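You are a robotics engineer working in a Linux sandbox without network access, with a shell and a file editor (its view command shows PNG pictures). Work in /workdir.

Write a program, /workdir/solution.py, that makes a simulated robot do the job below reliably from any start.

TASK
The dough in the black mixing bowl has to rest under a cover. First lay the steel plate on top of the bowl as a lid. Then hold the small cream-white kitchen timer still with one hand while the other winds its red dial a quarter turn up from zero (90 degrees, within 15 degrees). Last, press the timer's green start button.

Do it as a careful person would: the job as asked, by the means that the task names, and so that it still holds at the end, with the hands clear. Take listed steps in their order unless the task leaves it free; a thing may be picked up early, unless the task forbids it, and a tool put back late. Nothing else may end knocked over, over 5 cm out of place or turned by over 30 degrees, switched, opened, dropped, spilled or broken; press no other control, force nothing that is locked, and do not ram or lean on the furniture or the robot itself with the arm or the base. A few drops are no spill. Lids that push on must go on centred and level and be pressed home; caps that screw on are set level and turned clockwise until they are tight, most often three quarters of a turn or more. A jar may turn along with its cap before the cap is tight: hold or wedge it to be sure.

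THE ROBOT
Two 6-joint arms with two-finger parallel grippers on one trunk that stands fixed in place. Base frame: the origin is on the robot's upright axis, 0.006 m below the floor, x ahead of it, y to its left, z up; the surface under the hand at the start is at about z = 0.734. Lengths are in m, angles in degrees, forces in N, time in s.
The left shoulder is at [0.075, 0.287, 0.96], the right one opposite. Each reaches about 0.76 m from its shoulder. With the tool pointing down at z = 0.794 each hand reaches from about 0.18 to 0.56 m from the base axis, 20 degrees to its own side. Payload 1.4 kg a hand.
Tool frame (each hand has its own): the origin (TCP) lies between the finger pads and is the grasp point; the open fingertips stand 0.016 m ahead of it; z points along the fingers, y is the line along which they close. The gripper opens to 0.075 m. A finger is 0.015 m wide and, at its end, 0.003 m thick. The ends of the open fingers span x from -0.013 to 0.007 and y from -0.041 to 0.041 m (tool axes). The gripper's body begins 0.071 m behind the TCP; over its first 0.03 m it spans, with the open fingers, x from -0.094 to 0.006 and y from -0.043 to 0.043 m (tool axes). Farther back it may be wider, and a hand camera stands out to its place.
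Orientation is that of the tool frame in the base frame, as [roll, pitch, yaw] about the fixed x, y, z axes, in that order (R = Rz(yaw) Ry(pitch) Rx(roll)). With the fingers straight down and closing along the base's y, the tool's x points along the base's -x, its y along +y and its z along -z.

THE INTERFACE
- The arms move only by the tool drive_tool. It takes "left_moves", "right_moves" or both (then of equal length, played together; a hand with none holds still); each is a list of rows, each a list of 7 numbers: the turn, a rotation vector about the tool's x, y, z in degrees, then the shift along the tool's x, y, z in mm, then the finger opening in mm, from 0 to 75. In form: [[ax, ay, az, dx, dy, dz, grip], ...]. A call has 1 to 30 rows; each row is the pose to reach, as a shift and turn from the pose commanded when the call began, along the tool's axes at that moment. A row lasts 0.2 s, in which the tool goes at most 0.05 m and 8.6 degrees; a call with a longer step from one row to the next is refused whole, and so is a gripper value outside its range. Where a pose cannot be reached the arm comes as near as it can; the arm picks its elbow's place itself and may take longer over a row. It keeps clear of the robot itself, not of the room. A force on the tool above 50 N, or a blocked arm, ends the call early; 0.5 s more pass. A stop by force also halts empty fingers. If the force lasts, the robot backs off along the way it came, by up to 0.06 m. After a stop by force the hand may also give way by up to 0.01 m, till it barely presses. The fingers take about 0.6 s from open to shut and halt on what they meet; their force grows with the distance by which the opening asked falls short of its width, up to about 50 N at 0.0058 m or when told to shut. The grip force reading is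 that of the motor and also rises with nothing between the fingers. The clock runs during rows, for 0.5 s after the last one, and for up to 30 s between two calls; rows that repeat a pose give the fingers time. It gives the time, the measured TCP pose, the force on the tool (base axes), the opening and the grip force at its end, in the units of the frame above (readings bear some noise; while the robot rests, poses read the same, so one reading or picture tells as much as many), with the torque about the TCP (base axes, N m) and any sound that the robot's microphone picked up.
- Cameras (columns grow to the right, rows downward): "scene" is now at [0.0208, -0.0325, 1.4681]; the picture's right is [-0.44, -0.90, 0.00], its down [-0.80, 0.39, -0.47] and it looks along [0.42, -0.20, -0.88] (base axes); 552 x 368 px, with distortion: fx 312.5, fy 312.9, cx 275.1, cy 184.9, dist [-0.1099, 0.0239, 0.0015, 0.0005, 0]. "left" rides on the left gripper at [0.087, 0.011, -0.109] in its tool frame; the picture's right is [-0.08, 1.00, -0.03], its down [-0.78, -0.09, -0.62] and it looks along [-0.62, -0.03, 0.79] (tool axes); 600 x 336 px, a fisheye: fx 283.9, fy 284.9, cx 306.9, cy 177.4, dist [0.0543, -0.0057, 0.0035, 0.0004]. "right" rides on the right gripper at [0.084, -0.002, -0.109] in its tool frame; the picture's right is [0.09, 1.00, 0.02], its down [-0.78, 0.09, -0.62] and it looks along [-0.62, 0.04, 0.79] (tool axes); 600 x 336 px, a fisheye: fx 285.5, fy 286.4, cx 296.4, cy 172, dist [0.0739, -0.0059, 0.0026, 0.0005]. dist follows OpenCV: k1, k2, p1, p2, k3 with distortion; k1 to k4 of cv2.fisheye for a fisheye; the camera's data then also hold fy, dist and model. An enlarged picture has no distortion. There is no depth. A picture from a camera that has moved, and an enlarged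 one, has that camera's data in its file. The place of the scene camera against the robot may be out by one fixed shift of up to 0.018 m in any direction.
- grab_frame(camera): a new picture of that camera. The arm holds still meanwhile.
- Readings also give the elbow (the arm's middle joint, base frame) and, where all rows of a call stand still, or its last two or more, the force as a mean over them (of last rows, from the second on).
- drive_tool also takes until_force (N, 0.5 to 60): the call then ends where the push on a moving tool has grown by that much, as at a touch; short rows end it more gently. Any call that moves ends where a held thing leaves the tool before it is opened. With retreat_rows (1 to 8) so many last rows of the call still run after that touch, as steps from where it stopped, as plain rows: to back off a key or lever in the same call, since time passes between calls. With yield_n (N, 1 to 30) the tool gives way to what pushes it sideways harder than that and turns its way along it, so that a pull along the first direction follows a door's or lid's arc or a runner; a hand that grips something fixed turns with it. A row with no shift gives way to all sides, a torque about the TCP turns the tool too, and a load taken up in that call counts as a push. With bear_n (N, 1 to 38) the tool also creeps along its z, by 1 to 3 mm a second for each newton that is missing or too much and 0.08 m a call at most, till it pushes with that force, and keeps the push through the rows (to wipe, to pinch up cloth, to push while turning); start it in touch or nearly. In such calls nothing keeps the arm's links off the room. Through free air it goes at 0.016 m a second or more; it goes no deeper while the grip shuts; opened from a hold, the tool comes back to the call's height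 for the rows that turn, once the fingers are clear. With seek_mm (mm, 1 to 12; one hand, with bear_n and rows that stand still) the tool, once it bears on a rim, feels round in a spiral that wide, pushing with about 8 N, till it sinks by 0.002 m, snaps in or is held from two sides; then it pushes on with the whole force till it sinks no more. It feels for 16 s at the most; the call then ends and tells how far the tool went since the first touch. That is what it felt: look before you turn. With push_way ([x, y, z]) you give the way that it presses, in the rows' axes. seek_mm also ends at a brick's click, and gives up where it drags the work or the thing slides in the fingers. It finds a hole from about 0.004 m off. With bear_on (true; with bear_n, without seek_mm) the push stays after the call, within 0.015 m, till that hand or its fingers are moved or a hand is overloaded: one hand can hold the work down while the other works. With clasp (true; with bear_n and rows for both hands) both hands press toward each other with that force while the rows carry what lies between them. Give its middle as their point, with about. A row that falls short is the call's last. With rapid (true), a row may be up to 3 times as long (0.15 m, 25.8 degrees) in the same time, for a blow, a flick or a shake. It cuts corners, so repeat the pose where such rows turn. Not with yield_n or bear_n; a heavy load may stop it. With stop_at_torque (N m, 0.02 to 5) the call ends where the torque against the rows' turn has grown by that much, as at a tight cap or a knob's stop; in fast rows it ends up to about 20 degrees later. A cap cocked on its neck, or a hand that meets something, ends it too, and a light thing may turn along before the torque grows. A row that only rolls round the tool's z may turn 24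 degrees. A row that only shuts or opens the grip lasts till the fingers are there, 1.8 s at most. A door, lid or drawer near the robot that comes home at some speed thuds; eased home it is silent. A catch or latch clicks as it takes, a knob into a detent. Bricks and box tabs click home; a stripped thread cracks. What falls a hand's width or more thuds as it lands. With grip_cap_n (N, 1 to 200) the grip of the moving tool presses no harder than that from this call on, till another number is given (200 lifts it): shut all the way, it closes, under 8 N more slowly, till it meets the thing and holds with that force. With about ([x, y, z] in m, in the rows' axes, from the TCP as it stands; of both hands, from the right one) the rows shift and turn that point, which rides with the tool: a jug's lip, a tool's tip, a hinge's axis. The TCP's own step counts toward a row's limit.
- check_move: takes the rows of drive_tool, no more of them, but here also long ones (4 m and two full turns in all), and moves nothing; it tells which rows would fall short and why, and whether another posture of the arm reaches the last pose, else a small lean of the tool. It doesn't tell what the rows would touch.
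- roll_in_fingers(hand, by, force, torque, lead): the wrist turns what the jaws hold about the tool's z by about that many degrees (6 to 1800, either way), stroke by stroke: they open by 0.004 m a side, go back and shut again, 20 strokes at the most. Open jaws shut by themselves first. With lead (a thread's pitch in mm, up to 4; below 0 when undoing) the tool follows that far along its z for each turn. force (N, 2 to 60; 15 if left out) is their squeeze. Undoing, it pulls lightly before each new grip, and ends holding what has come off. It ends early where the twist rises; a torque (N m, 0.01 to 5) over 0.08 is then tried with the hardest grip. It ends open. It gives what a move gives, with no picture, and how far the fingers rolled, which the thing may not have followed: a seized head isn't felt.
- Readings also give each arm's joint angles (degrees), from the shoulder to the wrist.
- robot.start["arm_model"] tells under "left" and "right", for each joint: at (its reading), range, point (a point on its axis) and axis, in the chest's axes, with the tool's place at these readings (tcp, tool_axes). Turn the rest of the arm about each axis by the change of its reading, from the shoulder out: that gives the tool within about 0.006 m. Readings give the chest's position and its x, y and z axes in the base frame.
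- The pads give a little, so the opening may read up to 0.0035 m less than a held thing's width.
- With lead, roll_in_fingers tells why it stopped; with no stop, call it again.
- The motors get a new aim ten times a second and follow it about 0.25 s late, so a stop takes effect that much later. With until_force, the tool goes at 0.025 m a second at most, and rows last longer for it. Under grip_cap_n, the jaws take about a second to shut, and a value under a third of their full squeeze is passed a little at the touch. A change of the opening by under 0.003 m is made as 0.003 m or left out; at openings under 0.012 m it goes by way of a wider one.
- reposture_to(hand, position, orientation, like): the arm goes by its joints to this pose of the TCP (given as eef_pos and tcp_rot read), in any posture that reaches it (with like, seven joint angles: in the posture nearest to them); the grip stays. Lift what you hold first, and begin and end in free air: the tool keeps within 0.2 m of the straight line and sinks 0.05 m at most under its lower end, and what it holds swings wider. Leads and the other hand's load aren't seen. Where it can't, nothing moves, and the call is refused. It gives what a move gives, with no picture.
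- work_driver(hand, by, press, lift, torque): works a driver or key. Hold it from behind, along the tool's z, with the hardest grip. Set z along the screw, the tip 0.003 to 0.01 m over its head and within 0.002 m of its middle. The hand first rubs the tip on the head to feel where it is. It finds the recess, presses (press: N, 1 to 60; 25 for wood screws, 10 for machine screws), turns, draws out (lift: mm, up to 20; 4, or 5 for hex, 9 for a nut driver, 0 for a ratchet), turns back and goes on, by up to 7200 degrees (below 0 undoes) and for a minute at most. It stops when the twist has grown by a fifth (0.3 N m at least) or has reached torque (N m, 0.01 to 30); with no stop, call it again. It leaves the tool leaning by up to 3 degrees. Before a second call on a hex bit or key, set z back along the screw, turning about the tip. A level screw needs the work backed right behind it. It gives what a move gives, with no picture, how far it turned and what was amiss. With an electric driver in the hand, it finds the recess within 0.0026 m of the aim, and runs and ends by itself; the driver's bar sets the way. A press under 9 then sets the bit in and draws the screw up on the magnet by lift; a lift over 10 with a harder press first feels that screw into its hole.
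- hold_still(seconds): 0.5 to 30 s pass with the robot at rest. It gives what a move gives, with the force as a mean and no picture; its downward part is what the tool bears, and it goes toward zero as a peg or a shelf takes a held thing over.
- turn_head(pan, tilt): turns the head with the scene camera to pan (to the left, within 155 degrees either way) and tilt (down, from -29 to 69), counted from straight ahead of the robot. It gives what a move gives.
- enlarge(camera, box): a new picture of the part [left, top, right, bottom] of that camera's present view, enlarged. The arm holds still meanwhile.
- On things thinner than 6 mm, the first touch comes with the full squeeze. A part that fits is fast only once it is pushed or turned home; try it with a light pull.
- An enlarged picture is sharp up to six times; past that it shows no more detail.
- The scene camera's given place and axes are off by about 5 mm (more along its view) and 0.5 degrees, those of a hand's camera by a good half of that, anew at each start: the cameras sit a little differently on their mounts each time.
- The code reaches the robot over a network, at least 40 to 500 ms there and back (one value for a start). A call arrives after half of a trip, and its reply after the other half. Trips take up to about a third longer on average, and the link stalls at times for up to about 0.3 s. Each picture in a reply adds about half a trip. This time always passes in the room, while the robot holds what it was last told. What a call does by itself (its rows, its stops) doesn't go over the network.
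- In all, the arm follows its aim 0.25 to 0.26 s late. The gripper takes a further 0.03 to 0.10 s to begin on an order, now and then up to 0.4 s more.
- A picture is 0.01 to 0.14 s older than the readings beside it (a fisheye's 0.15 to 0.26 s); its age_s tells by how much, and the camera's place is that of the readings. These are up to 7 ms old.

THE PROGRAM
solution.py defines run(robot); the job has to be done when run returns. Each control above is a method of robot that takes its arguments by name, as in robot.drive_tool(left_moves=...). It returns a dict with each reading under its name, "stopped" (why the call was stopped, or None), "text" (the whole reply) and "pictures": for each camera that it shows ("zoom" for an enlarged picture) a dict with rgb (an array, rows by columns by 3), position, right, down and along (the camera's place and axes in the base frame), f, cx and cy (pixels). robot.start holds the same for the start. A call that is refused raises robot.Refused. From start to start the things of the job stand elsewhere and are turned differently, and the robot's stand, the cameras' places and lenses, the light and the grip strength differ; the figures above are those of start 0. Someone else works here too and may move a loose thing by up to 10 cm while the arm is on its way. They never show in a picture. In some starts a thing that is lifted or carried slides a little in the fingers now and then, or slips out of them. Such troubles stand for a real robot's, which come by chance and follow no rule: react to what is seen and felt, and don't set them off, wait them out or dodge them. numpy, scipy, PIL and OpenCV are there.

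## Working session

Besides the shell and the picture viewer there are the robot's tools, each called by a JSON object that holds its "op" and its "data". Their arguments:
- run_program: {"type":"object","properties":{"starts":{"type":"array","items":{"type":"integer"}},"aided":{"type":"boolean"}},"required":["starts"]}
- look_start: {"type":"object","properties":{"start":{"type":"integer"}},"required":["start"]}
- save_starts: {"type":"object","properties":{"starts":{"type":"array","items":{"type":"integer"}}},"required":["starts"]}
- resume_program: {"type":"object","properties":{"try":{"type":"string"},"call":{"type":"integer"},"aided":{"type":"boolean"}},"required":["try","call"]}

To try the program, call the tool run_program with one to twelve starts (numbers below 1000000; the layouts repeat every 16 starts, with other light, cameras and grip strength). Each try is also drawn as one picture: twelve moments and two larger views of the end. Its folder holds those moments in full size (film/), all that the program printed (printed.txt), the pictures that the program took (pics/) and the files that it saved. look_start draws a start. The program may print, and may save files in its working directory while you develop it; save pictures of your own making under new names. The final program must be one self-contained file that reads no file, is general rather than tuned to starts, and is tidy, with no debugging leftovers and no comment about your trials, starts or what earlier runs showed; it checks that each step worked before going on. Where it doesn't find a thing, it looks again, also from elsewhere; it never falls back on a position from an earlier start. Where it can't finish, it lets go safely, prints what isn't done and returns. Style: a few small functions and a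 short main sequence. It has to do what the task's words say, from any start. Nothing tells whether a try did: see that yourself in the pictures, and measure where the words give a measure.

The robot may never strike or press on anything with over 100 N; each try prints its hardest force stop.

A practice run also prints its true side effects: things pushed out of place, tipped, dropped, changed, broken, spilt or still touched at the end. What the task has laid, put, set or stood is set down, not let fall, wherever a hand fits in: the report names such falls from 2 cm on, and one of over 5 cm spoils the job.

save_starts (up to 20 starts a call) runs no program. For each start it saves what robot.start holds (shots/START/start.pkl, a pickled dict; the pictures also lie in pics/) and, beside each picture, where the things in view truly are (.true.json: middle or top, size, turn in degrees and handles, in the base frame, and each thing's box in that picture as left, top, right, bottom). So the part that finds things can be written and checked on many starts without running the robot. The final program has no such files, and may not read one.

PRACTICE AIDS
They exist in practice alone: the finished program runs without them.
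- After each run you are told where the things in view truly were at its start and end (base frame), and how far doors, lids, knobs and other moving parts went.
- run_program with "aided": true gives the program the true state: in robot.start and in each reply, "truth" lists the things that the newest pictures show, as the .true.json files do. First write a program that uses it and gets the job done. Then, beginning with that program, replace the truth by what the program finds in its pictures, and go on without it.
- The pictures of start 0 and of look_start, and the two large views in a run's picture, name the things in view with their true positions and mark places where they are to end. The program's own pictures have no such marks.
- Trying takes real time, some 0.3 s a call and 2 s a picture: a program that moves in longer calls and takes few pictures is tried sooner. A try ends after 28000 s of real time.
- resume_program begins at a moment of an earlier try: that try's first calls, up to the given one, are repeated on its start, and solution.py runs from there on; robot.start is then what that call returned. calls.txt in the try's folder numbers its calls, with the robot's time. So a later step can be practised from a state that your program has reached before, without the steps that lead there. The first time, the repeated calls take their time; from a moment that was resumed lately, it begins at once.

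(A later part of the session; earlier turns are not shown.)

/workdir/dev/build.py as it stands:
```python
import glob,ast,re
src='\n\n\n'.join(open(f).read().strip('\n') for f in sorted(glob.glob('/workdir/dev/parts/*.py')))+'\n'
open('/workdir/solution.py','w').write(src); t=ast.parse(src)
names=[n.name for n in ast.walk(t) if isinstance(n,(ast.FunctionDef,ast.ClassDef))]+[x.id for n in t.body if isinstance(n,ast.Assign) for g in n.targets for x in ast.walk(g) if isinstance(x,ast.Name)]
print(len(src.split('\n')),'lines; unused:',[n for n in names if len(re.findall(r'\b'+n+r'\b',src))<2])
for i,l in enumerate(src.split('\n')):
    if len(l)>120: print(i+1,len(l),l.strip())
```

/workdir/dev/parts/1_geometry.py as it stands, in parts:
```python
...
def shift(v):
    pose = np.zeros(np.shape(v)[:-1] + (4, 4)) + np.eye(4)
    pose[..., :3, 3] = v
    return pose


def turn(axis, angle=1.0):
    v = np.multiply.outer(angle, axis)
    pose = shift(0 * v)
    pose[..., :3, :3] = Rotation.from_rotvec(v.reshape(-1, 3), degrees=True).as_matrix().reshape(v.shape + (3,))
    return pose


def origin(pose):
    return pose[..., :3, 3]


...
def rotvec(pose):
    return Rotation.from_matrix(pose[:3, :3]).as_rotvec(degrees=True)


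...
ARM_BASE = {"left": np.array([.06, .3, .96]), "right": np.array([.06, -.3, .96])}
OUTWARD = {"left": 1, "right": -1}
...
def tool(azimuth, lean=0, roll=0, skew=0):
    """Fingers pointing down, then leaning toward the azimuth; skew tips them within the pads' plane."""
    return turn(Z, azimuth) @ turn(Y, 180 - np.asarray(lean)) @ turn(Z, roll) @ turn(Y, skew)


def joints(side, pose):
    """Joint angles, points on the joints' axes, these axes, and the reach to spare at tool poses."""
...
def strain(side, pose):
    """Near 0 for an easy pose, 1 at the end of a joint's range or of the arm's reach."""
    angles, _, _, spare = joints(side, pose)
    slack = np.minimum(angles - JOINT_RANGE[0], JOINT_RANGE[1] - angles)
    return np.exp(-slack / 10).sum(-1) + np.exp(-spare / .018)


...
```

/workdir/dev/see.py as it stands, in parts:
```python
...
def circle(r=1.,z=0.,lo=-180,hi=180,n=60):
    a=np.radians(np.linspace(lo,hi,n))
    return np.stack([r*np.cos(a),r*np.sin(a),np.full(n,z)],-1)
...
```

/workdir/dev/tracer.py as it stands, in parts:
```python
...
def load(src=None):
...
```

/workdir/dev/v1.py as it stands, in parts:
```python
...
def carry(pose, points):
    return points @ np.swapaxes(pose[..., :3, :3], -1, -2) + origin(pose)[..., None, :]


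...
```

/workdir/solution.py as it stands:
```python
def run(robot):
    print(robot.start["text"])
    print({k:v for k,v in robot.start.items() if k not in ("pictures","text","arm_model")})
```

```bash
cd /workdir && cat dev/parts/1_geometry.py > solution.py && cat >> solution.py <<'E'

import pickle
def run(robot):
    rng = np.random.default_rng(0)
    out = []
    for side in ("right", "left"):
        o = OUTWARD[side]
        r = robot.reposture_to(hand=side, position=(ARM_BASE[side] + [0, .22 * o, .06]).tolist(),
              orientation=Rotation.from_matrix(tool(90*o)[:3,:3]).as_euler("xyz", degrees=True).tolist())
    for side in ("right", "left"):
        o = OUTWARD[side]
        home = shift([.38, .02*o, .95]) @ tool(-40*o, 30)
        r = robot.reposture_to(hand=side, position=origin(home).tolist(), orientation=Rotation.from_matrix(home[:3,:3]).as_euler("xyz", degrees=True).tolist())
        roll, pitch, yaw = r[side + "_tcp_rot"]
        reading = shift(r[side + "_eef_pos"]) @ turn(Z, yaw) @ turn(Y, pitch) @ turn(X, roll)
        n = 0
        while n < 300:
            p = shift([rng.uniform(.2, .45), rng.uniform(-.25, .25), rng.uniform(.74, .95) if rng.random()<.3 else rng.uniform(.74,.8)]) @ tool(rng.uniform(-180, 180), rng.uniform(10, 65), rng.uniform(-90, 90))
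            _, pts, _, _ = joints(side, p)
            if strain(side, p) > .6 or min(norm(pts[3][:2]), norm(pts[4][:2])) > .27: continue
            n += 1
            step = inv(reading) @ p
            try:
                t = robot.check_move(**{side + "_moves": [[*rotvec(step), *1000*origin(step), 0]]})["text"]
            except robot.Refused as e:
                t = "REFUSED " + str(e)
            out.append((side, p, t))
        r = robot.reposture_to(hand=side, position=(ARM_BASE[side] + [0, .22 * o, .06]).tolist(),
              orientation=Rotation.from_matrix(tool(90*o)[:3,:3]).as_euler("xyz", degrees=True).tolist())
    pickle.dump(out, open("body.pkl", "wb"))
    for s, p, t in out[:6]: print(t)
E
```

```text
(no output)
```

{"op": "run_program", "data": {"starts": [3213], "aided": true}}

```text
start 3213: the program ran to its end; ended at 221 s after 606 calls; force stops 0; side effects: none; picture: runs/035_start3213/film.png
truly, at the start (base frame, m): steel plate middle [0.4, -0.172, 0.734], turned 136.0 degrees; mixing bowl middle [0.667, 0.028, 0.771], turned -85.0 degrees; kitchen timer middle [0.356, 0.177, 0.734], turned 113.0 degrees; timer dial middle [0.377, 0.17, 0.753], turned to 0.0 degrees (shut 0.0, open 180.0); timer start button middle [0.363, 0.206, 0.748], slid to -0.0 (shut 0.0, open 0.002); onion dough middle [0.664, 0.036, 0.755]
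truly, at the end (base frame, m): steel plate middle [0.4, -0.172, 0.734], turned 136.0 degrees; mixing bowl middle [0.667, 0.028, 0.771], turned -85.0 degrees; kitchen timer middle [0.356, 0.177, 0.734], turned 113.0 degrees; timer dial middle [0.377, 0.17, 0.753], turned to 0.0 degrees (shut 0.0, open 180.0); timer start button middle [0.363, 0.206, 0.748], slid to -0.0 (shut 0.0, open 0.002)
truly, parts that move: timer dial turns from 0 (shut) to 180 (open) degrees: 0 at the start, 0 to 0 on the way, 0 at the end; timer start button slides from 0 (shut) to 2 (open) mm: -0 at the start, -0 to -0 on the way, -0 at the end; bamboo mat strip turns from -100 (shut) to 100 (open) degrees: 0 at the start, 0 to 0 on the way, 0 at the end; bamboo mat strip turns from -10 (shut) to 270 (open) degrees: -0.2 at the start, -0.2 to -0.2 on the way, -0.2 at the end; bamboo mat strip turns from -100 (shut) to 100 (open) degrees: -0 at the start, -0 to -0 on the way, -0 at the end; bamboo mat strip turns from -100 (shut) to 100 (open) degrees: 0.1 at the start, 0.1 to 0.1 on the way, 0.1 at the end; bamboo mat strip turns from -100 (shut) to 100 (open) degrees: 0 at the start, 0 to 0 on the way, 0 at the end; bamboo mat strip turns from -100 (shut) to 100 (open) degrees: 0 at the start, 0 to 0 on the way, 0 at the end
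right hand would fall short: row 1 (row 1: the arm would meet the robot's body; short by 0.033 m and 12.0 degrees; no clear posture reaches the last pose from here; it does with the tool turned by [6.0, 13.0, -5.0] degrees about the base axes)
right hand would fall short: row 1 (row 1: the arm would meet the robot's body; short by 0.035 m and 5.0 degrees; no clear posture reaches the last pose from here)
every row is in reach
every row is in reach
right hand would fall short: row 1 (row 1: the arm would meet the robot's body; short by 0.096 m and 21.0 degrees; no clear posture reaches the last pose from here; it does with the tool turned by [-23.0, -1.0, -20.0] degrees about the base axes)
right hand would fall short: row 1 (row 1: the arm would meet the robot's body; short by 0.012 m and 2.0 degrees; no clear posture reaches the last pose from here; it does with the tool turned by [-12.0, 8.0, -2.0] degrees about the base axes)
```

```bash
cd /workdir && python3 dev/build.py && cat > dev/body.py <<'E'
import pickle,sys,re,collections
sys.path.insert(0,'/workdir')
from solution import *
import matplotlib; matplotlib.use('Agg'); import matplotlib.pyplot as plt
D=pickle.load(open('/workdir/runs/035_start3213/body.pkl','rb'))
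print(collections.Counter(re.sub(r'[-\d.]+','#',t)[:95] for s,p,t in D))
fig,ax=plt.subplots(2,3,figsize=(16,10))
for s,p,t in D:
    _,pts,axs,_=joints(s,p); m=np.array([1,-OUTWARD[s],1])
    bad="body" in t and "no clear posture" in t
    c='r' if bad else ('g' if 'every' in t else 'b')
    for k,q in enumerate((pts[2],pts[3],pts[4])):
        q=q*m; ax[0,k].plot(q[0],q[1],c+'.'); ax[1,k].plot(q[0],q[2],c+'.')
plt.tight_layout();plt.savefig('/workdir/pics/body.png',dpi=70)
E
python3 dev/body.py
```

```text
1018 lines; unused: ['run']Traceback (most recent call last):
  File "/workdir/dev/body.py", line 4, in <module>
    import matplotlib; matplotlib.use('Agg'); import matplotlib.pyplot as plt
    ^^^^^^^^^^^^^^^^^
ModuleNotFoundError: No module named 'matplotlib'
```

```bash
cd /workdir && cat > dev/body.py <<'E'
import pickle,sys,re,collections
sys.path.insert(0,'/workdir')
from solution import *
D=pickle.load(open('/workdir/runs/035_start3213/body.pkl','rb'))
print(collections.Counter(re.sub(r'[-\d.]+','#',t)[:95] for s,p,t in D))
im=np.full((1000,1500,3),255,np.uint8)
for k in range(3):
  for g in np.arange(0,.5,.05):
    cv2.line(im,(int(500*k+g*1200),0),(int(500*k+g*1200),1000),(220,220,220),1)
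    cv2.putText(im,'%.2f'%g,(int(500*k+g*1200),12),0,.35,(0,0,0))
for g in np.arange(-.4,.2,.05): 
    cv2.line(im,(0,int(180-g*1000)),(1500,int(180-g*1000)),(220,220,220),1); cv2.putText(im,'%.2f'%g,(0,int(180-g*1000)),0,.35,(0,0,0))
for g in np.arange(.8,1.25,.05): cv2.putText(im,'%.2f'%g,(0,int(1780-g*1000)),0,.35,(0,0,0))
for s,p,t in D:
    _,pts,axs,_=joints(s,p); m=np.array([1,-OUTWARD[s],1])
    bad="body" in t and "no clear posture" in t
    c=(0,0,255) if bad else ((0,160,0) if 'every' in t else (255,0,0))
    for k,q in enumerate((pts[2],pts[3],pts[4])):
        q=q*m; cv2.circle(im,(int(500*k+q[0]*1200),int(180-q[1]*1000)),2,c,-1); cv2.circle(im,(int(500*k+q[0]*1200),int(1780-q[2]*1000)),2,c,-1)
cv2.imwrite('/workdir/pics/body.png',im)
E
python3 dev/body.py
```

```text
Counter({'every row is in reach': 341, "left hand would fall short: row # (row #: the arm would meet the robot's body; short by # m and": 130, "right hand would fall short: row # (row #: the arm would meet the robot's body; short by # m an": 129})
```

View /workdir/pics/body.png

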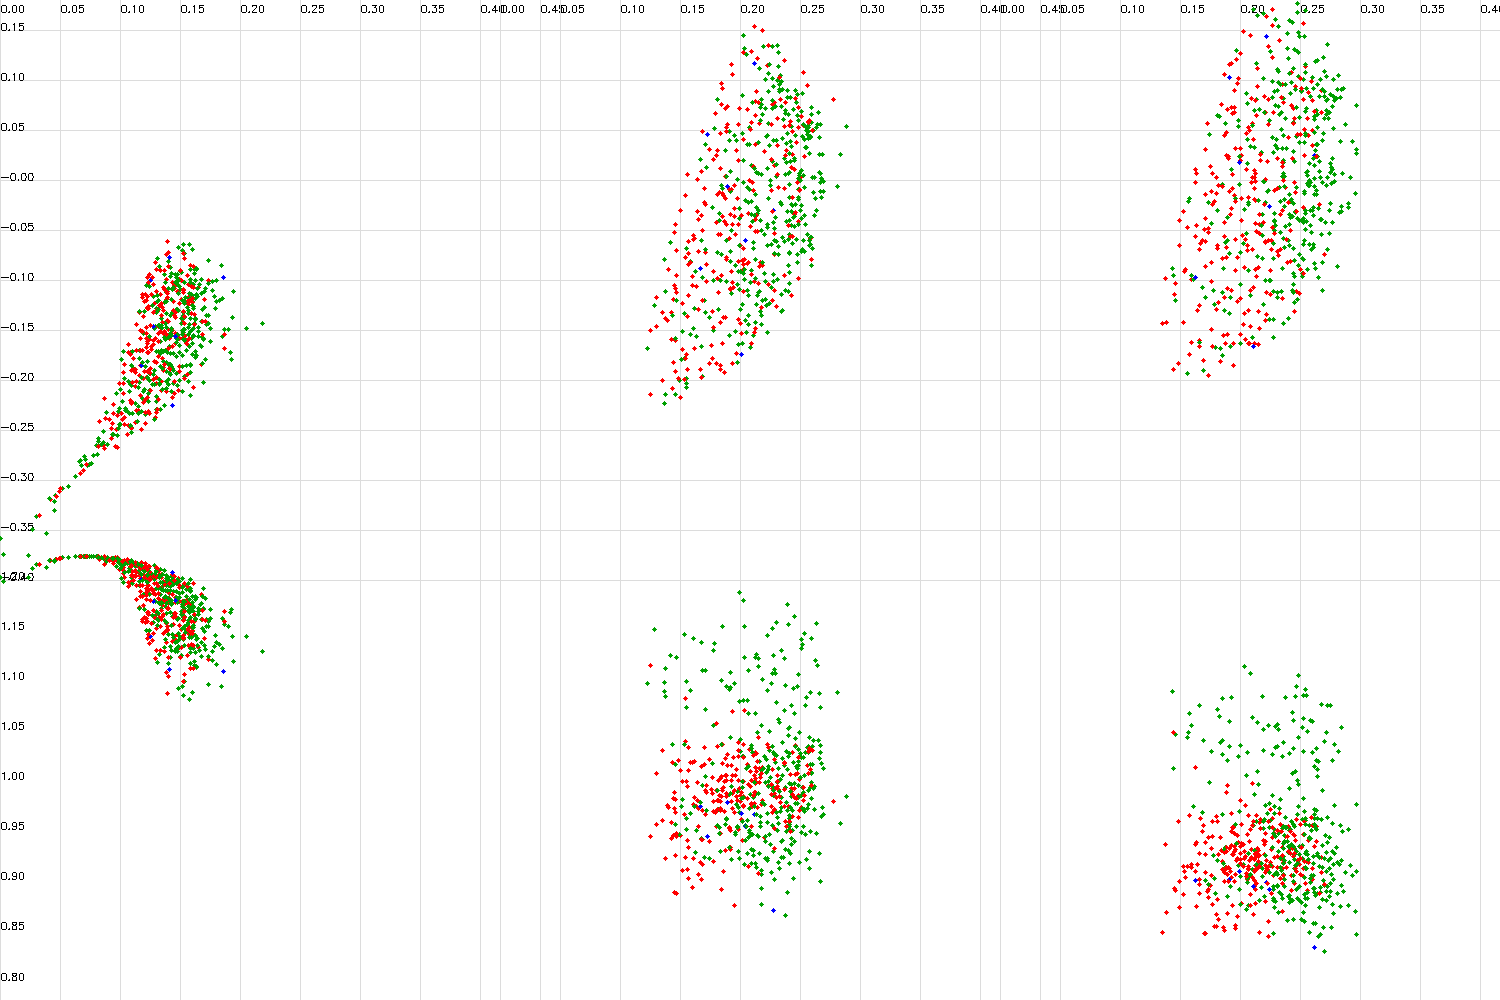

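```bash
cd /workdir && cat > dev/body2.py <<'E'
import pickle,sys,re,collections
sys.path.insert(0,'/workdir')
from solution import *
D=pickle.load(open('/workdir/runs/035_start3213/body.pkl','rb'))
D=[d for d in D if 'every' in d[2] or 'no clear' in d[2]]
bad=np.array(['every' not in t for s,p,t in D])
B=[];R=np.r_[HAND_BALLS[:,3],.04]
for s,p,t in D:
    _,pts,axs,_=joints(s,p); B.append(np.vstack([carry(p,HAND_BALLS[:,:3]),pts[3]]))
B=np.array(B)
def gap(v,B=B,R=R):
    F,T,W=v[:3]
    d=np.stack([B[...,0]-F,abs(B[...,1])-W,B[...,2]-T],-1)
    return (norm(np.maximum(d,0),axis=-1)+np.minimum(d.max(-1),0)-R).min(1)
def loss(v): 
    g=gap(v); return np.logaddexp(0,np.where(bad,g,-g)/.005).mean()
for v0 in ([.15,.95,.3],[.18,.85,.3],[.15,.95,.15]):
    r=optimize.minimize(loss,v0,method='Nelder-Mead'); g=gap(r.x)
    print(r.x,r.fun,np.mean((g<0)==bad),np.sort(g[bad])[-8:].round(3),np.sort(g[~bad])[:8].round(3))
# free radii
def loss2(v):
    g=gap(v,B,R+v[3:]); return np.logaddexp(0,np.where(bad,g,-g)/.005).mean()+3*(v[3:]**2).sum()
r2=optimize.minimize(loss2,np.r_[r.x,np.zeros(len(R))],method='Powell'); g=gap(r2.x,B,R+r2.x[3:])
print(r2.x.round(3),r2.fun,np.mean((g<0)==bad),np.sort(g[bad])[-8:].round(3),np.sort(g[~bad])[:8].round(3))
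g=gap(r.x)
for i in np.argsort(-g*bad)[:10]: print(D[i][0],origin(D[i][1]).round(3),B[i,:,0].min().round(3),B[i,B[i,:,0].argmin()].round(3),g[i].round(3),D[i][2][75:110])
p=shift([0.3349, 0.1249, 0.7667])@turn(Z,-32.7)@turn(Y,.8)@turn(X,-122.2)
b=np.vstack([carry(p,HAND_BALLS[:,:3]),joints('right',p)[1][3]])[None]; print(gap(r.x,b),b.round(3))
E
python3 dev/body2.py
```

```text
[0.16374973 0.86079271 0.28652154] 0.3621840850865017 0.8650927487352446 [0.021 0.022 0.023 0.024 0.027 0.027 0.031 0.038] [-0.021 -0.021 -0.019 -0.019 -0.018 -0.018 -0.017 -0.017]
[0.16369616 0.86081832 0.31212543] 0.36195167657831095 0.866779089376054 [0.021 0.022 0.023 0.024 0.027 0.027 0.031 0.038] [-0.021 -0.021 -0.019 -0.019 -0.018 -0.018 -0.017 -0.017]
[0.16409129 0.86094312 0.20666616] 0.3632710429426576 0.866779089376054 [0.021 0.022 0.023 0.024 0.026 0.027 0.031 0.042] [-0.021 -0.021 -0.02  -0.019 -0.018 -0.018 -0.017 -0.017]
[ 1.630e-01  8.650e-01  2.795e+00 -0.000e+00  3.900e-02  0.000e+00
  9.000e-03  4.000e-03  1.700e-02  7.000e-03  1.000e-03 -1.800e-02
 -2.600e-02 -1.100e-02 -1.400e-02  4.000e-03] 0.15939217658482813 0.9376053962900506 [0.005 0.007 0.007 0.009 0.01  0.011 0.013 0.023] [-0.012 -0.009 -0.009 -0.008 -0.008 -0.007 -0.007 -0.005]
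left [0.225 0.217 0.898] 0.086 [0.086 0.229 0.924] 0.042 dy; short by 0.022 m and 3.0 degree
right [ 0.223 -0.071  0.825] 0.179 [ 0.179 -0.037  0.929] 0.031 ody; short by 0.004 m and 1.0 degre
right [0.267 0.047 0.834] 0.164 [0.164 0.031 1.055] 0.027 ody; short by 0.005 m and 2.0 degre
left [ 0.204 -0.034  0.793] 0.202 [0.202 0.065 0.896] 0.026 dy; short by 0.005 m and 1.0 degree
right [0.222 0.029 0.828] 0.17 [ 0.17  -0.003  0.928] 0.024 ody; short by 0.009 m and 3.0 degre
right [0.205 0.016 0.846] 0.141 [ 0.141 -0.01   1.08 ] 0.023 ody; short by 0.015 m and 3.0 degre
right [0.233 0.085 0.775] 0.207 [0.207 0.112 0.886] 0.022 ody; short by 0.011 m and 3.0 degre
left [0.235 0.011 0.79 ] 0.194 [0.194 0.023 0.9  ] 0.021 dy; short by 0.004 m and 2.0 degree
left [ 0.246 -0.097  0.765] 0.21 [ 0.21  -0.093  0.877] 0.02 dy; short by 0.013 m and 5.0 degree
left [ 0.221 -0.001  0.792] 0.199 [ 0.199 -0.056  0.894] 0.02 dy; short by 0.006 m and 3.0 degree
[-0.00225684] [[[ 0.336  0.126  0.766]
  [ 0.319  0.115  0.777]
  [ 0.293  0.096  0.796]
  [ 0.271  0.061  0.799]
  [ 0.283  0.079  0.833]
  [ 0.229  0.088  0.8  ]
  [ 0.24   0.106  0.834]
  [ 0.239  0.056  0.837]
  [ 0.217  0.02   0.863]
  [ 0.19  -0.023  0.895]
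  [ 0.303  0.009  0.838]
  [ 0.358 -0.002  0.825]
  [ 0.195 -0.026  0.895]]]
```

```bash
cd /workdir && cat >> dev/body2.py <<'E'
print('two boxes')
def gap2(v,B=B): return np.minimum(gap(v[:3],B),gap(v[3:6],B))
def loss3(v):
    g=gap2(v); return np.logaddexp(0,np.where(bad,g,-g)/.005).mean()
rng=np.random.default_rng(0); best=None
for _ in range(12):
    r=optimize.minimize(loss3,np.array([.2,.78,.3,.13,1.,.2])+rng.normal(0,.03,6),method='Nelder-Mead',options=dict(maxiter=1500))
    if best is None or r.fun<best.fun: best=r
g=gap2(best.x); print(best.x.round(3),best.fun,np.mean((g<0)==bad),np.sort(g[bad])[-8:].round(3),np.sort(g[~bad])[:8].round(3),gap2(best.x,b))
print('plane')
def gap4(v,B=B): return ((B[...,0]-v[0])*np.cos(v[1])+(B[...,2]-.8)*np.sin(v[1])-v[2]*R).min(1)
def loss4(v):
    g=gap4(v); return np.logaddexp(0,np.where(bad,g,-g)/.005).mean()
r=optimize.minimize(loss4,[.18,.2,1],method='Nelder-Mead'); g=gap4(r.x); print(r.x.round(3),r.fun,np.mean((g<0)==bad),np.sort(g[bad])[-8:].round(3),np.sort(g[~bad])[:8].round(3),gap4(r.x,b))
print('sphere about one tool point')
P=np.array([p for s,p,t in D])
def gap5(v,P=P): return gap(v[:3],carry(P,np.array([[v[3],0,v[4]]])),np.array([v[5]]))
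def loss5(v):
    g=gap5(v); return np.logaddexp(0,np.where(bad,g,-g)/.005).mean()
r=optimize.minimize(loss5,[.16,.86,.3,-.04,-.09,.07],method='Nelder-Mead',options=dict(maxiter=3000)); g=gap5(r.x); print(r.x.round(3),r.fun,np.mean((g<0)==bad),np.sort(g[bad])[-8:].round(3),np.sort(g[~bad])[:8].round(3),gap5(r.x,p[None]))
E
python3 dev/body2.py | sed -n '/two boxes/,$p'; cat dev/parts/5_plate.py
```

```text
two boxes
[0.164 0.861 0.308 0.133 0.861 0.201] 0.36193596383540183 0.866779089376054 [0.021 0.022 0.023 0.024 0.027 0.027 0.031 0.038] [-0.021 -0.021 -0.019 -0.019 -0.018 -0.018 -0.017 -0.017] [-0.00191237]
plane
[ 0.259  0.471 -2.891] 0.4538659088120113 0.8566610455311973 [0.024 0.025 0.025 0.026 0.032 0.04  0.045 0.056] [-0.043 -0.035 -0.029 -0.029 -0.025 -0.024 -0.023 -0.022] [0.05383453]
sphere about one tool point
[-0.579  0.437  0.823 -0.013 -0.079  0.92 ] 0.3994291952495875 0.8499156829679595 [0.017 0.019 0.019 0.021 0.022 0.023 0.026 0.047] [-0.035 -0.034 -0.03  -0.026 -0.019 -0.019 -0.018 -0.018] [0.02426024]
# ---------------------------------------------------------------- the plate

def take_plate(scene, hand):
    """Pinch the plate's wall; gives the grip."""
    hand.come_over(plan_taking(scene, hand)[1], ARM_BASE[hand.side][2] + .02)
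    scene.sight_plate(hand)
    hand.move(plan_taking(scene, hand)[1] @ shift([.03, 0, -.09]), .075)
    scene.sight_plate(hand)
    _, target, grip = plan_taking(scene, hand)
    on_plate = inv(scene.plate.pose) @ target
    before = on_plate @ shift([.01, 0, -.04])
    hand.home_in(lambda: scene.plate.pose @ before, scene.sight_plate, .05, .008, -target[:3, 2])
    target = scene.plate.pose @ on_plate
    hand.reach(target @ shift(-.026 * Z), .026)
    if origin(scene.plate.pose)[2] < scene.table + .04:
        hand.touch(target @ shift(-.005 * Z), target[:3, 2])
    else:
        hand.reach(target)
    hand.nudge(shift(-.006 * Z))  # So that the lower finger slides freely as it closes.
    hand.nudge(shift(.006 * Z), 0, 8)
    hand.fingers(0)
    if not .001 < hand.width < .008:
        raise Miss("the fingers did not close on the plate's wall")
    return inv(target @ inv(grip)) @ hand.pose


def watch_plate(scene, hand, grip, resting=False):
    """The pose of the plate in the hand: its height from the arm or from the bowl under it, the rest from the head."""
    if hand.width < .001:
        raise Miss("the plate has slipped out of the fingers")
    seen = scene.fit_plate(Thing(hand.pose @ inv(grip), scene.plate.size), .04 if resting else .06, .012, 9, hand)
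    height = scene.seat()[2] + .002 if resting else origin(seen.pose + hand.pose - seen.pose @ grip)[2]
    return scene.standing(seen, 0, height).pose


def seat_plate(scene, hand, grip):
    """Carry the plate over the bowl and lower it, over again until it rests on the middle."""
    hand.reach(shift(.05 * Z) @ hand.pose)
    lifted = watch_plate(scene, hand, grip)
    grip = inv(lifted) @ hand.pose
    level = shift(origin(lifted)) @ turn(Z, bearing(lifted[:3, 0]))
    hand.reach(at_height(level, scene.seat()[2] + .045) @ grip)
    hand.reach(shift(.045 * Z) @ plan_laying(scene, hand, grip)[1] @ shift(-.015 * X) @ grip)
    hand.learn(watch_plate(scene, hand, grip) @ grip)
    if not scene.bowl_in_place():
        raise Miss("the bowl has been moved")
    for tolerance in .005, .006, .009, .013:
        target = plan_laying(scene, hand, grip)[1] @ grip
        hand.reach(shift(.02 * Z) @ target)
        hand.touch(target, -Z, .04)
        resting = watch_plate(scene, hand, grip, resting=True)
        hand.learn(resting @ grip)
        if norm((origin(resting) - scene.seat())[:2]) < tolerance:
            return
        hand.move(shift(.025 * Z) @ hand.pose)
    raise Miss("the plate does not come to the middle of the bowl")


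def cover_bowl(scene, hands):
    """Lay the plate on the bowl; where that fails with the plate in hand, set it back down where it was."""
    hand = min(hands.values(), key=lambda h: plan_taking(scene, h)[0])
    grip = take_plate(scene, hand)
    taken, errors = hand.pose, (hand.twist, hand.offset)
    try:
        seat_plate(scene, hand, grip)
    except (Miss, hand.robot.Refused):
        if hand.width > .001:
            hand.twist, hand.offset = errors
            for pose in hand.pose, taken:
                hand.reach(at_height(pose, scene.seat()[2] + .045))
            hand.reach(shift(.025 * Z) @ taken)
            hand.touch(taken, -Z)
        raise


def bowl_covered(scene):
    """Whether the plate is seen level on the middle of the bowl. The first look only finds the things."""
    if scene.timer is None:
        scene.survey("plate", "bowl", "timer")
        return False
    scene.survey("plate")
    plate = scene.standing(scene.plate, 0, scene.seat()[2])
    off, high_enough = norm(origin(plate.pose) - scene.seat()), abs(plate.size / scene.plate.size - 1) < .05
    if off > 1.4 * plate.size:
        scene.survey("bowl")
    return off < .016 and high_enough and tilt(plate.pose) < 5 and scene.bowl_in_place()
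```

```bash
cd /workdir && cat dev/holds.py; cat dev/tracer.py; cat dev/run_all.py; ls dev shots | head -120; ls runs | tail -60
```

```text
import sys,glob,re,numpy as np
sys.path.insert(0,'/workdir/dev')
from base import readlog
np.set_printoptions(precision=1,suppress=True,linewidth=200)
for pat in sys.argv[1:]:
  for d in sorted(glob.glob('/workdir/runs/'+pat+'*')):
    try: L={n:(name,kw,r) for n,name,kw,r in readlog(d)}; T=open(d+'/trace.txt').read().split('\n')
    except Exception as e: continue
    steps=[];plan=''
    for l in T:
        if ' plan ' in l: plan=re.sub(r'\s+',' ',l).split('[')[0].split('lean')[-1]
        m=re.match(r'(\d+)\s+turn_dial (\w)',l)
        if m: steps.append(int(m[1])); w={'l':'left','r':'right'}[m[2]]
        if ('== turn_dial' in l or '!! turn_dial' in l) and steps:
            h='left' if w=='right' else 'right'
            rs=[L[n][2] for n in [steps[0]-1]+steps if 'left_eef_pos' in L[n][2]]; steps=[]
            tt=[{x['name']:x for x in r['truth']} for r in rs]
            try:
                yaw=[t['kitchen timer']['yaw'] for t in tt]; c=np.array([t['timer dial']['centre'] for t in tt]); dial=[list(v for k,v in t['timer dial'].items() if k not in('box','foot_top_z'))[-2] for t in tt]
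            except KeyError: print(d,'no truth'); continue
            P=np.array([r[h+'_eef_pos'] for r in rs])*1000; F=np.array([r[h+'_wrist_force'] for r in rs]); Tz=[r[w+'_ft_torque'][2] for r in rs]; Fw=np.array([r[w+'_wrist_force'] for r in rs])
            print(d.split('/')[-1].replace('start',''),h[0],plan,'yaw',round((yaw[-1]-yaw[0]+180)%360-180),'dial',dial[0],dial[-1],'move %.0f'%(1000*np.linalg.norm(c-c[0],axis=1).max()),'hmove %.1f'%np.linalg.norm(P-P[0],axis=1).max(),'Fz %.0f..%.0f'%(F[:,2].min(),F[:,2].max()),'Tz %.2f'%max(Tz),'Fw %.0f z %.0f..%.0f'%(np.linalg.norm(Fw[:,:2],axis=1).max(),Fw[:,2].min(),Fw[:,2].max()))
# dev wrapper: loads the parts and prints what they do
import glob, pickle, numpy as np, functools, traceback
from base import Log, truth
np.set_printoptions(precision=1,suppress=True,linewidth=220)
def load(src=None):
    G={}
    if src: exec(compile(src,'sol','exec'),G)
    else:
        for f in sorted(glob.glob('/workdir/dev/parts/*.py')): exec(compile(open(f).read(),f,'exec'),G)
    out=open('trace.txt','w'); S={'n':lambda:0}; G['S']=S
    def say(*a): print(S['n'](),*a,file=out,flush=True)
    G['say']=say
    o,rv=G['origin'],G['rotvec']; H,Sc=G['Hand'],G['Scene']
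    def after(owner,name,fn):
        d=owner if isinstance(owner,dict) else None
        f=d.get(name) if d is not None else getattr(owner,name,None)
        if f is None: return
        def g(*a,**k):
            try: r=f(*a,**k)
            except Exception as e: say('!!',name,type(e).__name__,e); raise
            try: fn(r,*a)
            except Exception as e: say('tracer',name,e)
            return r
        if d is not None: d[name]=g
        else: setattr(owner,name,g)
    G['after']=after
    note=H.note
    def note2(s,r):
        try: note(s,r)
        finally:
            std={'arm_model','stopped','text','time_s','pictures','truth','chest position','chest axes','head pan, tilt'}
            ex={k:v for k,v in r.items() if k not in std and not k.startswith(('left_','right_')) and 'joints allow' not in k}
            who=[f.name for f in traceback.extract_stack() if f.name not in('g','note2','drive','nudge','move','creep')][-1]
            say('  ',who,s.side[0],o(s.pose)*1000,'F',s.force,'w',round(s.width*1000,1),({k[:22]:str(v)[:60] for k,v in ex.items()}) or '',r.get('stopped') or '')
    H.note=note2
    after(G,'fit_outline',lambda r,p,ol,g,*a,**k:say('fit',len(ol),'q %.2f k %.2f'%r[1:],'d',(o(r[0])-o(g))*1000,rv(r[0]@np.linalg.inv(g)),'tilt %.1f'%G['tilt'](r[0])))
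    after(H,'learn',lambda r,s,p:say('learn',s.side,s.offset*1000,rv(s.twist)))
    after(H,'touch',lambda r,s,t,*a,**k:say('touched',(o(s.pose)-o(t))*1000))
    after(Sc,'rescale',lambda r,s,f:say('rescale %.3f table %.3f plate %.3f timer %.4f'%(f,s.table,s.plate.size*2,s.timer.size)))
    def things(s): return ' '.join(f'{n} {o(t.pose)*1000} {t.size*1000:.1f}' for n,t in(('plate',s.plate),('bowl',s.bowl),('timer',s.timer)))
    def surveyed(r,s,*a):
        S['scene']=s; say('survey',things(s),'wound',s.wound,'tilt %.1f'%G['tilt'](s.plate.pose))
        pickle.dump(({k:(tuple(v) if isinstance(v,G['Thing']) else v) for k,v in vars(s).items() if k!='robot'},{h.side:{k:v for k,v in vars(h).items() if k!='robot'} for h in S['hands']}),open('state%d.pkl'%S['n'](),'wb'))
    after(Sc,'survey',surveyed)
    S['hands']=[]; after(H,'__init__',lambda r,s,*a:S['hands'].append(s))
    after(G,'watch_plate',lambda r,s,*a:say('plate-seat',(o(r)-s.seat())*1000,'tilt %.1f'%G['tilt'](r)))
    after(Sc,'bowl_in_place',lambda r,s,*a:say('wall',r))
    after(G,'dial_angle',lambda r,*a:say('dial',r))
    after(G,'plan_laying',lambda r,*a:traceback.extract_stack()[-3].name=='seat_plate' and say('lay %.2f az %.0f slope %.0f'%(r[0],G['bearing'](r[1][:3,0]),G['tilt'](r[1]))))
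    after(G,'plan_timer',lambda r,s,t:traceback.extract_stack()[-3].name=='set_timer' and say('plan %.2f'%r[0],r[1],r[4],*['az %.0f lean %.0f'%(G['bearing']((t.pose@p)[:3,2]),180-G['tilt'](p)) for p in(r[3],r[5])],G['joints'](r[2],t.pose@r[5])[0]))
    after(G,'plan_taking',lambda r,s,h:say('take',h.side,'%.2f'%r[0],G['joints'](h.side,r[1])[0],'lean %.0f'%(180-G['tilt'](r[1]))))
    after(G,'plan_fetching',lambda r,s:say('fetch',o(r)*1000,rv(r)))
    after(Sc,'sight_timer',lambda *a:0); after(H,'swing',lambda *a:0)
    for n in 'bowl_covered','timer_set','timer_running','take_plate','seat_plate','hold_timer','grip_dial','turn_dial','press_start','carry_timer': after(G,n,lambda r,*a,n=n:say('==',n,r if np.ndim(r)==0 else '',*[x for x in a if np.isscalar(x)]))
    return G
def start(robot,src=None):
    G=load(src); robot=Log(robot); G['S']['n']=lambda:robot.n
    return G,robot
def restore(G,robot,f):
    sc,hs=pickle.load(open(f,'rb')); scene=G['Scene'](robot); hands={}
    vars(scene).update({k:(G['Thing'](*v) if k in('plate','bowl','timer') else v) for k,v in sc.items()})
    for side,v in hs.items():
        h=hands[side]=object.__new__(G['Hand']); vars(h).update(v,robot=robot); G['S']['hands'].append(h); h.note(robot.start)
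    return scene,hands
import sys,traceback; sys.path.insert(0,'/workdir/dev')
import tracer
def run(robot):
    G,robot=tracer.start(robot)
    try: G['run'](robot)
    except Exception as e: G['say'](traceback.format_exc()); print('CRASH',repr(e))
dev:
__pycache__
base.py
body.py
body2.py
build.py
dials.pkl
edit.py
final_020.py
final_032.py
from.txt
holds.py
margins.py
moves.py
p1.py
p2.py
p3.py
p4.py
p5.py
p6.py
p7.py
parts
pic.py
probe1.py
probe2.py
run_all.py
run_wind.py
seat.py
see.py
sights.pkl
sights.py
sights2.pkl
still.py
t1.py
t10.py
t11.py
t12.py
t13.py
t14.py
t15.py
t16.py
t17.py
t18.py
t19.py
t2.py
t20.py
t21.py
t22.py
t23.py
t24.py
t25.py
t26.py
t27.py
t3.py
t4.py
t5.py
t6.py
t7.py
t8.py
t9.py
tracer.py
util.py
v1.py
watch.pkl

shots:
0
1
10
11
12
13
14
15
16
17
19
2
25
26
3
30
35
4
41
42
46
5
6
7
8
9
016_start29
016_start31
016_start62
017_start28
018_start23
019_start32
019_start33
019_start34
019_start37
019_start51
019_start57
019_start58
019_start78
020_start1600
020_start1601
020_start1602
020_start1603
020_start1604
020_start1605
020_start1606
020_start1607
021_start1601
021_start1602
022_start1601
023_start1601
024_start1601
025_start1608
025_start1609
025_start1610
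025_start1611
025_start1612
025_start1613
025_start1614
025_start1615
026_start1613
027_start1613
028_start1613
029_start1613
030_start1609
030_start1613
030_start20
030_start23
030_start28
030_start33
031_start1613
032_start3200
032_start3201
032_start3202
032_start3203
032_start3204
032_start3205
032_start3206
032_start3207
032_start3209
032_start3213
032_start3214
032_start3215
033_start3213
034_start3213
035_start3213
```

```bash
cd /workdir && python3 dev/holds.py 016 019 030 2>&1 | cut -c1-170; grep -h "out of\|hand out" runs/0{16,19,30}*/trace.txt | sed 's/\[[^]]*\]//g' | awk '{print $2}' | sort | uniq -c; grep -H "hand out" runs/0{16,19,30}*/trace.txt | sed 's/\[[^]]*\]//g' | cut -c1-170 | head -40; ls runs/030_start20/; cat dev/base.py
```

```text
016_20 l  45  yaw 0 dial 0.4 54.2 move 1 hmove 0.7 Fz 9..11 Tz 0.12 Fw 9 z -1..3
016_20 l  45  yaw -3 dial 54.4 85.4 move 5 hmove 1.6 Fz 9..10 Tz 0.12 Fw 12 z -1..4
016_22 r  63  yaw -3 dial 0.9 51.5 move 5 hmove 0.9 Fz 9..11 Tz 0.07 Fw 8 z 1..3
016_22 r  63  yaw -1 dial 52.9 88.7 move 1 hmove 0.3 Fz 10..11 Tz 0.12 Fw 7 z -0..3
016_23 r  45  yaw -20 dial 0.0 31.7 move 7 hmove 5.2 Fz 8..10 Tz 0.20 Fw 6 z 1..2
016_23 r  63  yaw -4 dial 30.3 86.1 move 2 hmove 1.9 Fz 8..10 Tz 0.19 Fw 6 z 0..5
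016_24 r  55  yaw -1 dial -0.0 51.9 move 4 hmove 0.4 Fz 9..11 Tz 0.16 Fw 5 z 1..6
016_24 r  55  yaw 0 dial 53.1 89.8 move 1 hmove 0.2 Fz 10..10 Tz 0.12 Fw 4 z 1..4
016_27 l  35  yaw 0 dial 0.1 52.5 move 1 hmove 0.4 Fz 11..13 Tz 0.12 Fw 9 z -0..5
016_27 l  35  yaw -4 dial 51.3 84.1 move 4 hmove 1.0 Fz 10..13 Tz 0.21 Fw 8 z 1..4
016_28 l  55  yaw -3 dial 0.9 87.3 move 6 hmove 1.9 Fz 10..12 Tz 0.35 Fw 9 z 1..4
016_28 r  45  yaw 0 dial 119.9 100.4 move 0 hmove 0.2 Fz 12..12 Tz -0.03 Fw 11 z 1..3
016_28 r  45  yaw 3 dial 99.9 89.4 move 2 hmove 0.9 Fz 11..11 Tz -0.05 Fw 10 z 2..3
016_29 r  45  yaw -5 dial 0.0 86.3 move 7 hmove 7.4 Fz 8..11 Tz 0.25 Fw 5 z -0..11
016_31 r  45  yaw -2 dial 0.2 86.8 move 5 hmove 3.8 Fz 10..11 Tz 0.16 Fw 8 z -1..5
016_62 r  63  yaw 0 dial 0.3 90.7 move 1 hmove 0.6 Fz 7..9 Tz 0.15 Fw 9 z 0..5
019_32 l  45  yaw 0 dial 0.0 51.7 move 0 hmove 0.2 Fz 16..18 Tz 0.17 Fw 9 z -0..2
019_32 l  45  yaw 0 dial 51.9 89.1 move 0 hmove 0.8 Fz 17..18 Tz 0.16 Fw 6 z -0..2
019_33 l  45  yaw -3 dial 0.1 48.2 move 4 hmove 2.4 Fz 16..18 Tz 0.19 Fw 13 z 0..3
019_33 l  45  yaw -8 dial 49.3 80.8 move 7 hmove 3.8 Fz 16..18 Tz 0.30 Fw 11 z -0..3
019_33 l  45  yaw 0 dial 81.7 89.4 move 1 hmove 0.4 Fz 16..17 Tz 0.11 Fw 4 z 0..1
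019_34 l  35  yaw 0 dial 0.0 90.3 move 0 hmove 0.4 Fz 17..18 Tz 0.15 Fw 7 z 0..3
019_37 r  45  yaw 0 dial 0.1 88.9 move 1 hmove 0.1 Fz 16..18 Tz 0.17 Fw 8 z 0..5
019_51 l  35  yaw 0 dial 0.0 85.3 move 1 hmove 0.2 Fz 18..19 Tz 0.15 Fw 11 z -2..4
019_57 r  63  yaw 0 dial 0.0 90.7 move 1 hmove 0.1 Fz 12..14 Tz 0.12 Fw 6 z 0..3
019_58 r  55  yaw 0 dial -0.0 89.6 move 0 hmove 0.1 Fz 13..15 Tz 0.13 Fw 11 z 2..4
019_78 l  35  yaw 0 dial 0.1 51.5 move 0 hmove 0.2 Fz 18..19 Tz 0.16 Fw 11 z 0..4
019_78 l  35  yaw 0 dial 51.5 88.4 move 1 hmove 0.2 Fz 17..19 Tz 0.12 Fw 8 z -1..3
030_1609 r  63  yaw -1 dial 0.0 89.3 move 0 hmove 0.2 Fz 14..15 Tz 0.12 Fw 6 z 0..5
030_1613 r  45  yaw -1 dial -0.0 90.4 move 1 hmove 0.4 Fz 16..18 Tz 0.15 Fw 6 z -0..2
030_20 l  35  yaw 0 dial 0.3 52.2 move 0 hmove 0.2 Fz 19..20 Tz 0.10 Fw 11 z -1..1
030_20 l  35  yaw 0 dial 53.0 92.7 move 0 hmove 0.2 Fz 19..21 Tz 0.10 Fw 14 z 1..6
030_23 r  45  yaw -1 dial 0.0 52.8 move 1 hmove 0.5 Fz 15..16 Tz 0.16 Fw 12 z -0..1
030_23 r  45  yaw 0 dial 52.8 90.6 move 1 hmove 0.2 Fz 16..17 Tz 0.14 Fw 6 z -2..0
030_28 l  55  yaw 0 dial 0.0 88.1 move 0 hmove 0.2 Fz 14..17 Tz 0.13 Fw 8 z -0..3
030_33 l  45  yaw 0 dial 0.0 51.7 move 1 hmove 0.6 Fz 17..19 Tz 0.14 Fw 15 z -1..2
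030_33 l  45  yaw -1 dial 52.1 88.8 move 1 hmove 0.7 Fz 17..18 Tz 0.13 Fw 10 z -0..1
     26 reach
      1 seat_plate
runs/016_start29/trace.txt:93    reach r  F  w 74.5 {'right hand out of reac': "row 5 (row 5: the arm would meet the robot's body; short by "} 
runs/016_start29/trace.txt:94    reach r  F  w 74.5 {'right hand out of reac': "row 1 (row 1: the arm would meet the robot's body; short by "} 
runs/016_start29/trace.txt:95    reach r  F  w 74.5 {'right hand out of reac': "row 1 (row 1: the arm would meet the robot's body; short by "} 
runs/016_start29/trace.txt:97    reach r  F  w 74.5 {'right hand out of reac': "row 1 (row 1: the arm would meet the robot's body; short by "} 
runs/016_start29/trace.txt:98    reach r  F  w 74.5 {'right hand out of reac': "row 1 (row 1: the arm would meet the robot's body; short by "} 
runs/016_start29/trace.txt:99    reach r  F  w 74.5 {'right hand out of reac': "row 1 (row 1: the arm would meet the robot's body; short by "} 
runs/016_start29/trace.txt:101    reach r  F  w 74.5 {'right hand out of reac': "row 1 (row 1: the arm would meet the robot's body; short by "} 
runs/016_start29/trace.txt:102    reach r  F  w 74.5 {'right hand out of reac': "row 1 (row 1: the arm would meet the robot's body; short by "} 
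runs/016_start29/trace.txt:103    reach r  F  w 74.5 {'right hand out of reac': "row 1 (row 1: the arm would meet the robot's body; short by "} 
runs/016_start29/trace.txt:105    reach r  F  w 74.5 {'right hand out of reac': "row 1 (row 1: the arm would meet the robot's body; short by "} 
runs/016_start29/trace.txt:106    reach r  F  w 74.5 {'right hand out of reac': "row 1 (row 1: the arm would meet the robot's body; short by "} 
runs/016_start29/trace.txt:107    reach r  F  w 74.5 {'right hand out of reac': "row 1 (row 1: the arm would meet the robot's body; short by "} 
runs/016_start29/trace.txt:109    reach r  F  w 74.5 {'right hand out of reac': "row 1 (row 1: the arm would meet the robot's body; short by "} 
runs/016_start29/trace.txt:110    reach r  F  w 74.5 {'right hand out of reac': "row 1 (row 1: the arm would meet the robot's body; short by "} 
runs/016_start29/trace.txt:111    reach r  F  w 74.5 {'right hand out of reac': "row 1 (row 1: the arm would meet the robot's body; short by "} 
runs/019_start51/trace.txt:138    reach l  F  w 66.6 {'left hand out of reach': 'row 1 (row 1: joint 6 at its end (1 is at the shoulder); sho'} 
runs/019_start51/trace.txt:142    reach l  F  w 49.6 {'left hand out of reach': 'row 1 (row 1: joint 6 at its end (1 is at the shoulder); sho'} 
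runs/019_start51/trace.txt:145    reach l  F  w 49.6 {'left hand out of reach': 'row 1 (row 1: joint 6 at its end (1 is at the shoulder); sho'} 
runs/019_start51/trace.txt:147    reach l  F  w 49.6 {'left hand out of reach': 'row 1 (row 1: joint 6 at its end (1 is at the shoulder); sho'} 
runs/019_start51/trace.txt:150    reach l  F  w 49.6 {'left hand out of reach': 'row 1 (row 1: joint 6 at its end (1 is at the shoulder); sho'} 
runs/019_start51/trace.txt:153    reach l  F  w 25.6 {'left hand out of reach': 'row 1 (row 1: joint 6 at its end (1 is at the shoulder); sho'} 
runs/019_start51/trace.txt:155    reach l  F  w 25.6 {'left hand out of reach': 'row 2 (row 2: joint 6 at its end (1 is at the shoulder); sho'} 
runs/019_start51/trace.txt:157    reach l  F  w 25.6 {'left hand out of reach': 'row 1 (row 1: joint 6 at its end (1 is at the shoulder); sho'} 
runs/019_start78/trace.txt:37    reach l  F  w 4.3 {'left hand out of reach': 'row 2 (row 2: the arm is stretched; short by 0.008 m and 1.0'} 
runs/019_start78/trace.txt:39    reach l  F  w 4.0 {'left hand out of reach': 'row 1 (row 1: the arm is stretched; short by 0.006 m and 0.0'} 
runs/019_start78/trace.txt:49    seat_plate l  F  w 4.0 {'left hand out of reach': 'row 1 (row 1: the arm is stretched; short by 0.011 m and 0.0'} 
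runs/019_start78/trace.txt:91    reach l  F  w 4.0 {'left hand out of reach': 'row 1 (row 1: the arm is stretched; short by 0.005 m and 1.0'} 
calls.txt
film
film.png
log.pkl
pics
printed.txt
solution.py
state10.pkl
state198.pkl
state200.pkl
state231.pkl
state61.pkl
state64.pkl
trace.txt
import numpy as np, pickle, json, cv2, glob
from scipy.spatial.transform import Rotation as Rot
UP=np.array([0,0,1.])
BASE={'left':np.array([.06,.3,.96]),'right':np.array([.06,-.3,.96])}
def unit(v): return v/np.linalg.norm(v,axis=-1,keepdims=True)
def heading(deg): return np.array([np.cos(np.radians(deg)),np.sin(np.radians(deg)),0.])
def bearing(v): return np.degrees(np.arctan2(v[1],v[0]))
def turn(axis,deg): return Rot.from_rotvec(np.asarray(axis,float)*np.radians(deg)).as_matrix()
DOWN=np.diag([-1.,1,-1])
def tool(az,lean=0,roll=0):
    return turn(UP,az)@turn([0,1,0],-lean)@DOWN@turn(UP,roll)
def ik(side,p,R):
    w=p-R@[.044,0,.1661]-BASE[side]
    out=unit(w*[1,1,0]); n=np.cross(UP,out); z=R[:,2]
    d=unit(z-n*(z@n))
    v=w-.0741*d-.02*out
    L=np.linalg.norm(v)
    c=(L*L-.264**2-.2523**2)/(2*.264*.2523)
    bend=np.arccos(np.clip(c,-1,1))
    q2=np.arctan2(v@out,v[2])-np.arctan2(.2523*np.sin(bend),.264+.2523*np.cos(bend))
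    q3=bend+np.radians(13.75)
    q4=np.arctan2(d@out,d[2])%(2*np.pi)-q2-q3
    x0=np.cross(n,d)
    q6=np.arctan2(np.cross(x0,R[:,0])@z,x0@R[:,0])
    return np.degrees([np.arctan2(out[1],out[0]),q2,q3,q4,np.arcsin(z@n),q6]),L
class Log:
    def __init__(s,robot):
        s.r=robot; s.start=robot.start; s.Refused=robot.Refused; s.n=0
        s.f=open('log.pkl','wb'); s.put('start',{},robot.start)
    def put(s,name,kw,r):
        pickle.dump((s.n,name,kw,{k:v for k,v in r.items() if k!='pictures'}),s.f); s.f.flush()
    def __getattr__(s,name):
        def call(**kw):
            s.n+=1
            r=getattr(s.r,name)(**kw); s.put(name,kw,r); return r
        return call
def readlog(d):
    f=open(d+'/log.pkl','rb'); o=[]
    while True:
        try: o.append(pickle.load(f))
        except EOFError: return o
def loadpic(f):
    p=json.load(open(f[:-4]+'.json'))
    p={k:(np.array(v,float) if isinstance(v,list) else v) for k,v in p.items()}
    p['rgb']=cv2.imread(f)[:,:,::-1].copy(); return p
class Arm:
    def __init__(s,robot,side):
        s.robot=robot; s.side=side; s.grip=75; s.read(robot.start)
    def read(s,r):
        s.r=r; s.p=np.array(r[s.side+'_eef_pos']); s.R=Rot.from_euler('xyz',r[s.side+'_tcp_rot'],degrees=True).as_matrix()
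        s.F=np.array(r[s.side+'_wrist_force']); s.w=r[s.side+'_gripper_width']; s.q=r[s.side+'_joint angles']; return r
    def rows(s,p,R,v,w):
        d=s.R.T@(p-s.p)*1000; a=Rot.from_matrix(s.R.T@R).as_rotvec(degrees=True)
        n=int(min(30,max(1,np.ceil(max(np.linalg.norm(d)/v,np.linalg.norm(a)/w)))))
        return [[*map(float,a*k/n),*map(float,d*k/n),float(s.grip)] for k in range(1,n+1)]
    def go(s,p=None,R=None,grip=None,v=35,w=7,hold=0,**kw):
        if grip is not None: s.grip=grip
        rows=s.rows(s.p if p is None else np.asarray(p,float),s.R if R is None else R,v,w)
        return s.read(s.robot.drive_tool(**{s.side+'_moves':rows+rows[-1:]*hold},**kw))
    def show(s,tag=''):
        std={'stopped','text','time_s','pictures','truth','chest position','chest axes','head pan, tilt'}
        ex={k:v for k,v in s.r.items() if k not in std and not k.startswith(('left_','right_')) and 'joints allow' not in k}
        print(getattr(s.robot,'n',''),tag,s.side,s.p,s.r[s.side+'_tcp_rot'],'F',s.F,'T',s.r[s.side+'_ft_torque'],'w',s.w,s.r[s.side+'_grasp_force'],s.r['stopped'] or '',ex or '')
def project(pic,P):
    A=np.array([pic['right'],pic['down'],pic['along']])
    c=(np.asarray(P,float)-pic['position'])@A.T
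    x=c[...,:2]/c[...,2:]
    r=np.linalg.norm(x,axis=-1,keepdims=True)+1e-12
    k=pic.get('dist')
    if pic.get('model')=='fisheye':
        t=np.arctan(r); x=x*t*(1+k[0]*t**2+k[1]*t**4+k[2]*t**6+k[3]*t**8)/r
    elif pic.get('model')=='radial':
        u,v=x[...,:1],x[...,1:]
        x=x*(1+k[0]*r**2+k[1]*r**4+k[4]*r**6)+np.concatenate([2*k[2]*u*v+k[3]*(r*r+2*u*u),k[2]*(r*r+2*v*v)+2*k[3]*u*v],-1)
    return x*[pic['f'],pic.get('fy',pic['f'])]+[pic['cx'],pic['cy']]

class Arm2(Arm):
    def __init__(s,robot,side):
        super().__init__(robot,side); s.cp,s.cR=s.p.copy(),s.R.copy()
    def jump(s,p,R):
        s.read(s.robot.reposture_to(hand=s.side,position=[*map(float,p)],orientation=Rot.from_matrix(R).as_euler('xyz',degrees=True).tolist()))
        s.cp,s.cR=np.array(p,float),R
    def go(s,p=None,R=None,grip=None,v=35,w=7,hold=0,n=1,**kw):
        p=s.cp if p is None else np.asarray(p,float); R=s.cR if R is None else R
        g0=s.grip
        if grip is not None: s.grip=grip
        d=s.cR.T@(p-s.cp)*1000; a=Rot.from_matrix(s.cR.T@R).as_rotvec(degrees=True)
        n=int(min(30-hold,max(n,np.ceil(max(np.linalg.norm(d)/v,np.linalg.norm(a)/w)))))
        rows=[[*map(float,a*k/n),*map(float,d*k/n),float(g0+(s.grip-g0)*k/n)] for k in range(1,n+1)]
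        s.cp,s.cR=p,R
        return s.read(s.robot.drive_tool(**{s.side+'_moves':rows+rows[-1:]*hold},**kw))
    def settle(s,p,R,k=2):
        for i in range(k): s.go(s.cp+p-s.p,R@s.R.T@s.cR)
def zoom(robot,cam,pic,P,size):
    c=project(pic,P); h=pic['f']*size/np.linalg.norm(P-pic['position']); H,W=pic['rgb'].shape[:2]
    return robot.enlarge(camera=cam,box=[int(max(0,c[0]-h)),int(max(0,c[1]-h)),int(min(W,c[0]+h)),int(min(H,c[1]+h))])
def truth(r,name):
    for t in r.get('truth',[]):
        if t['name']==name: return t
```

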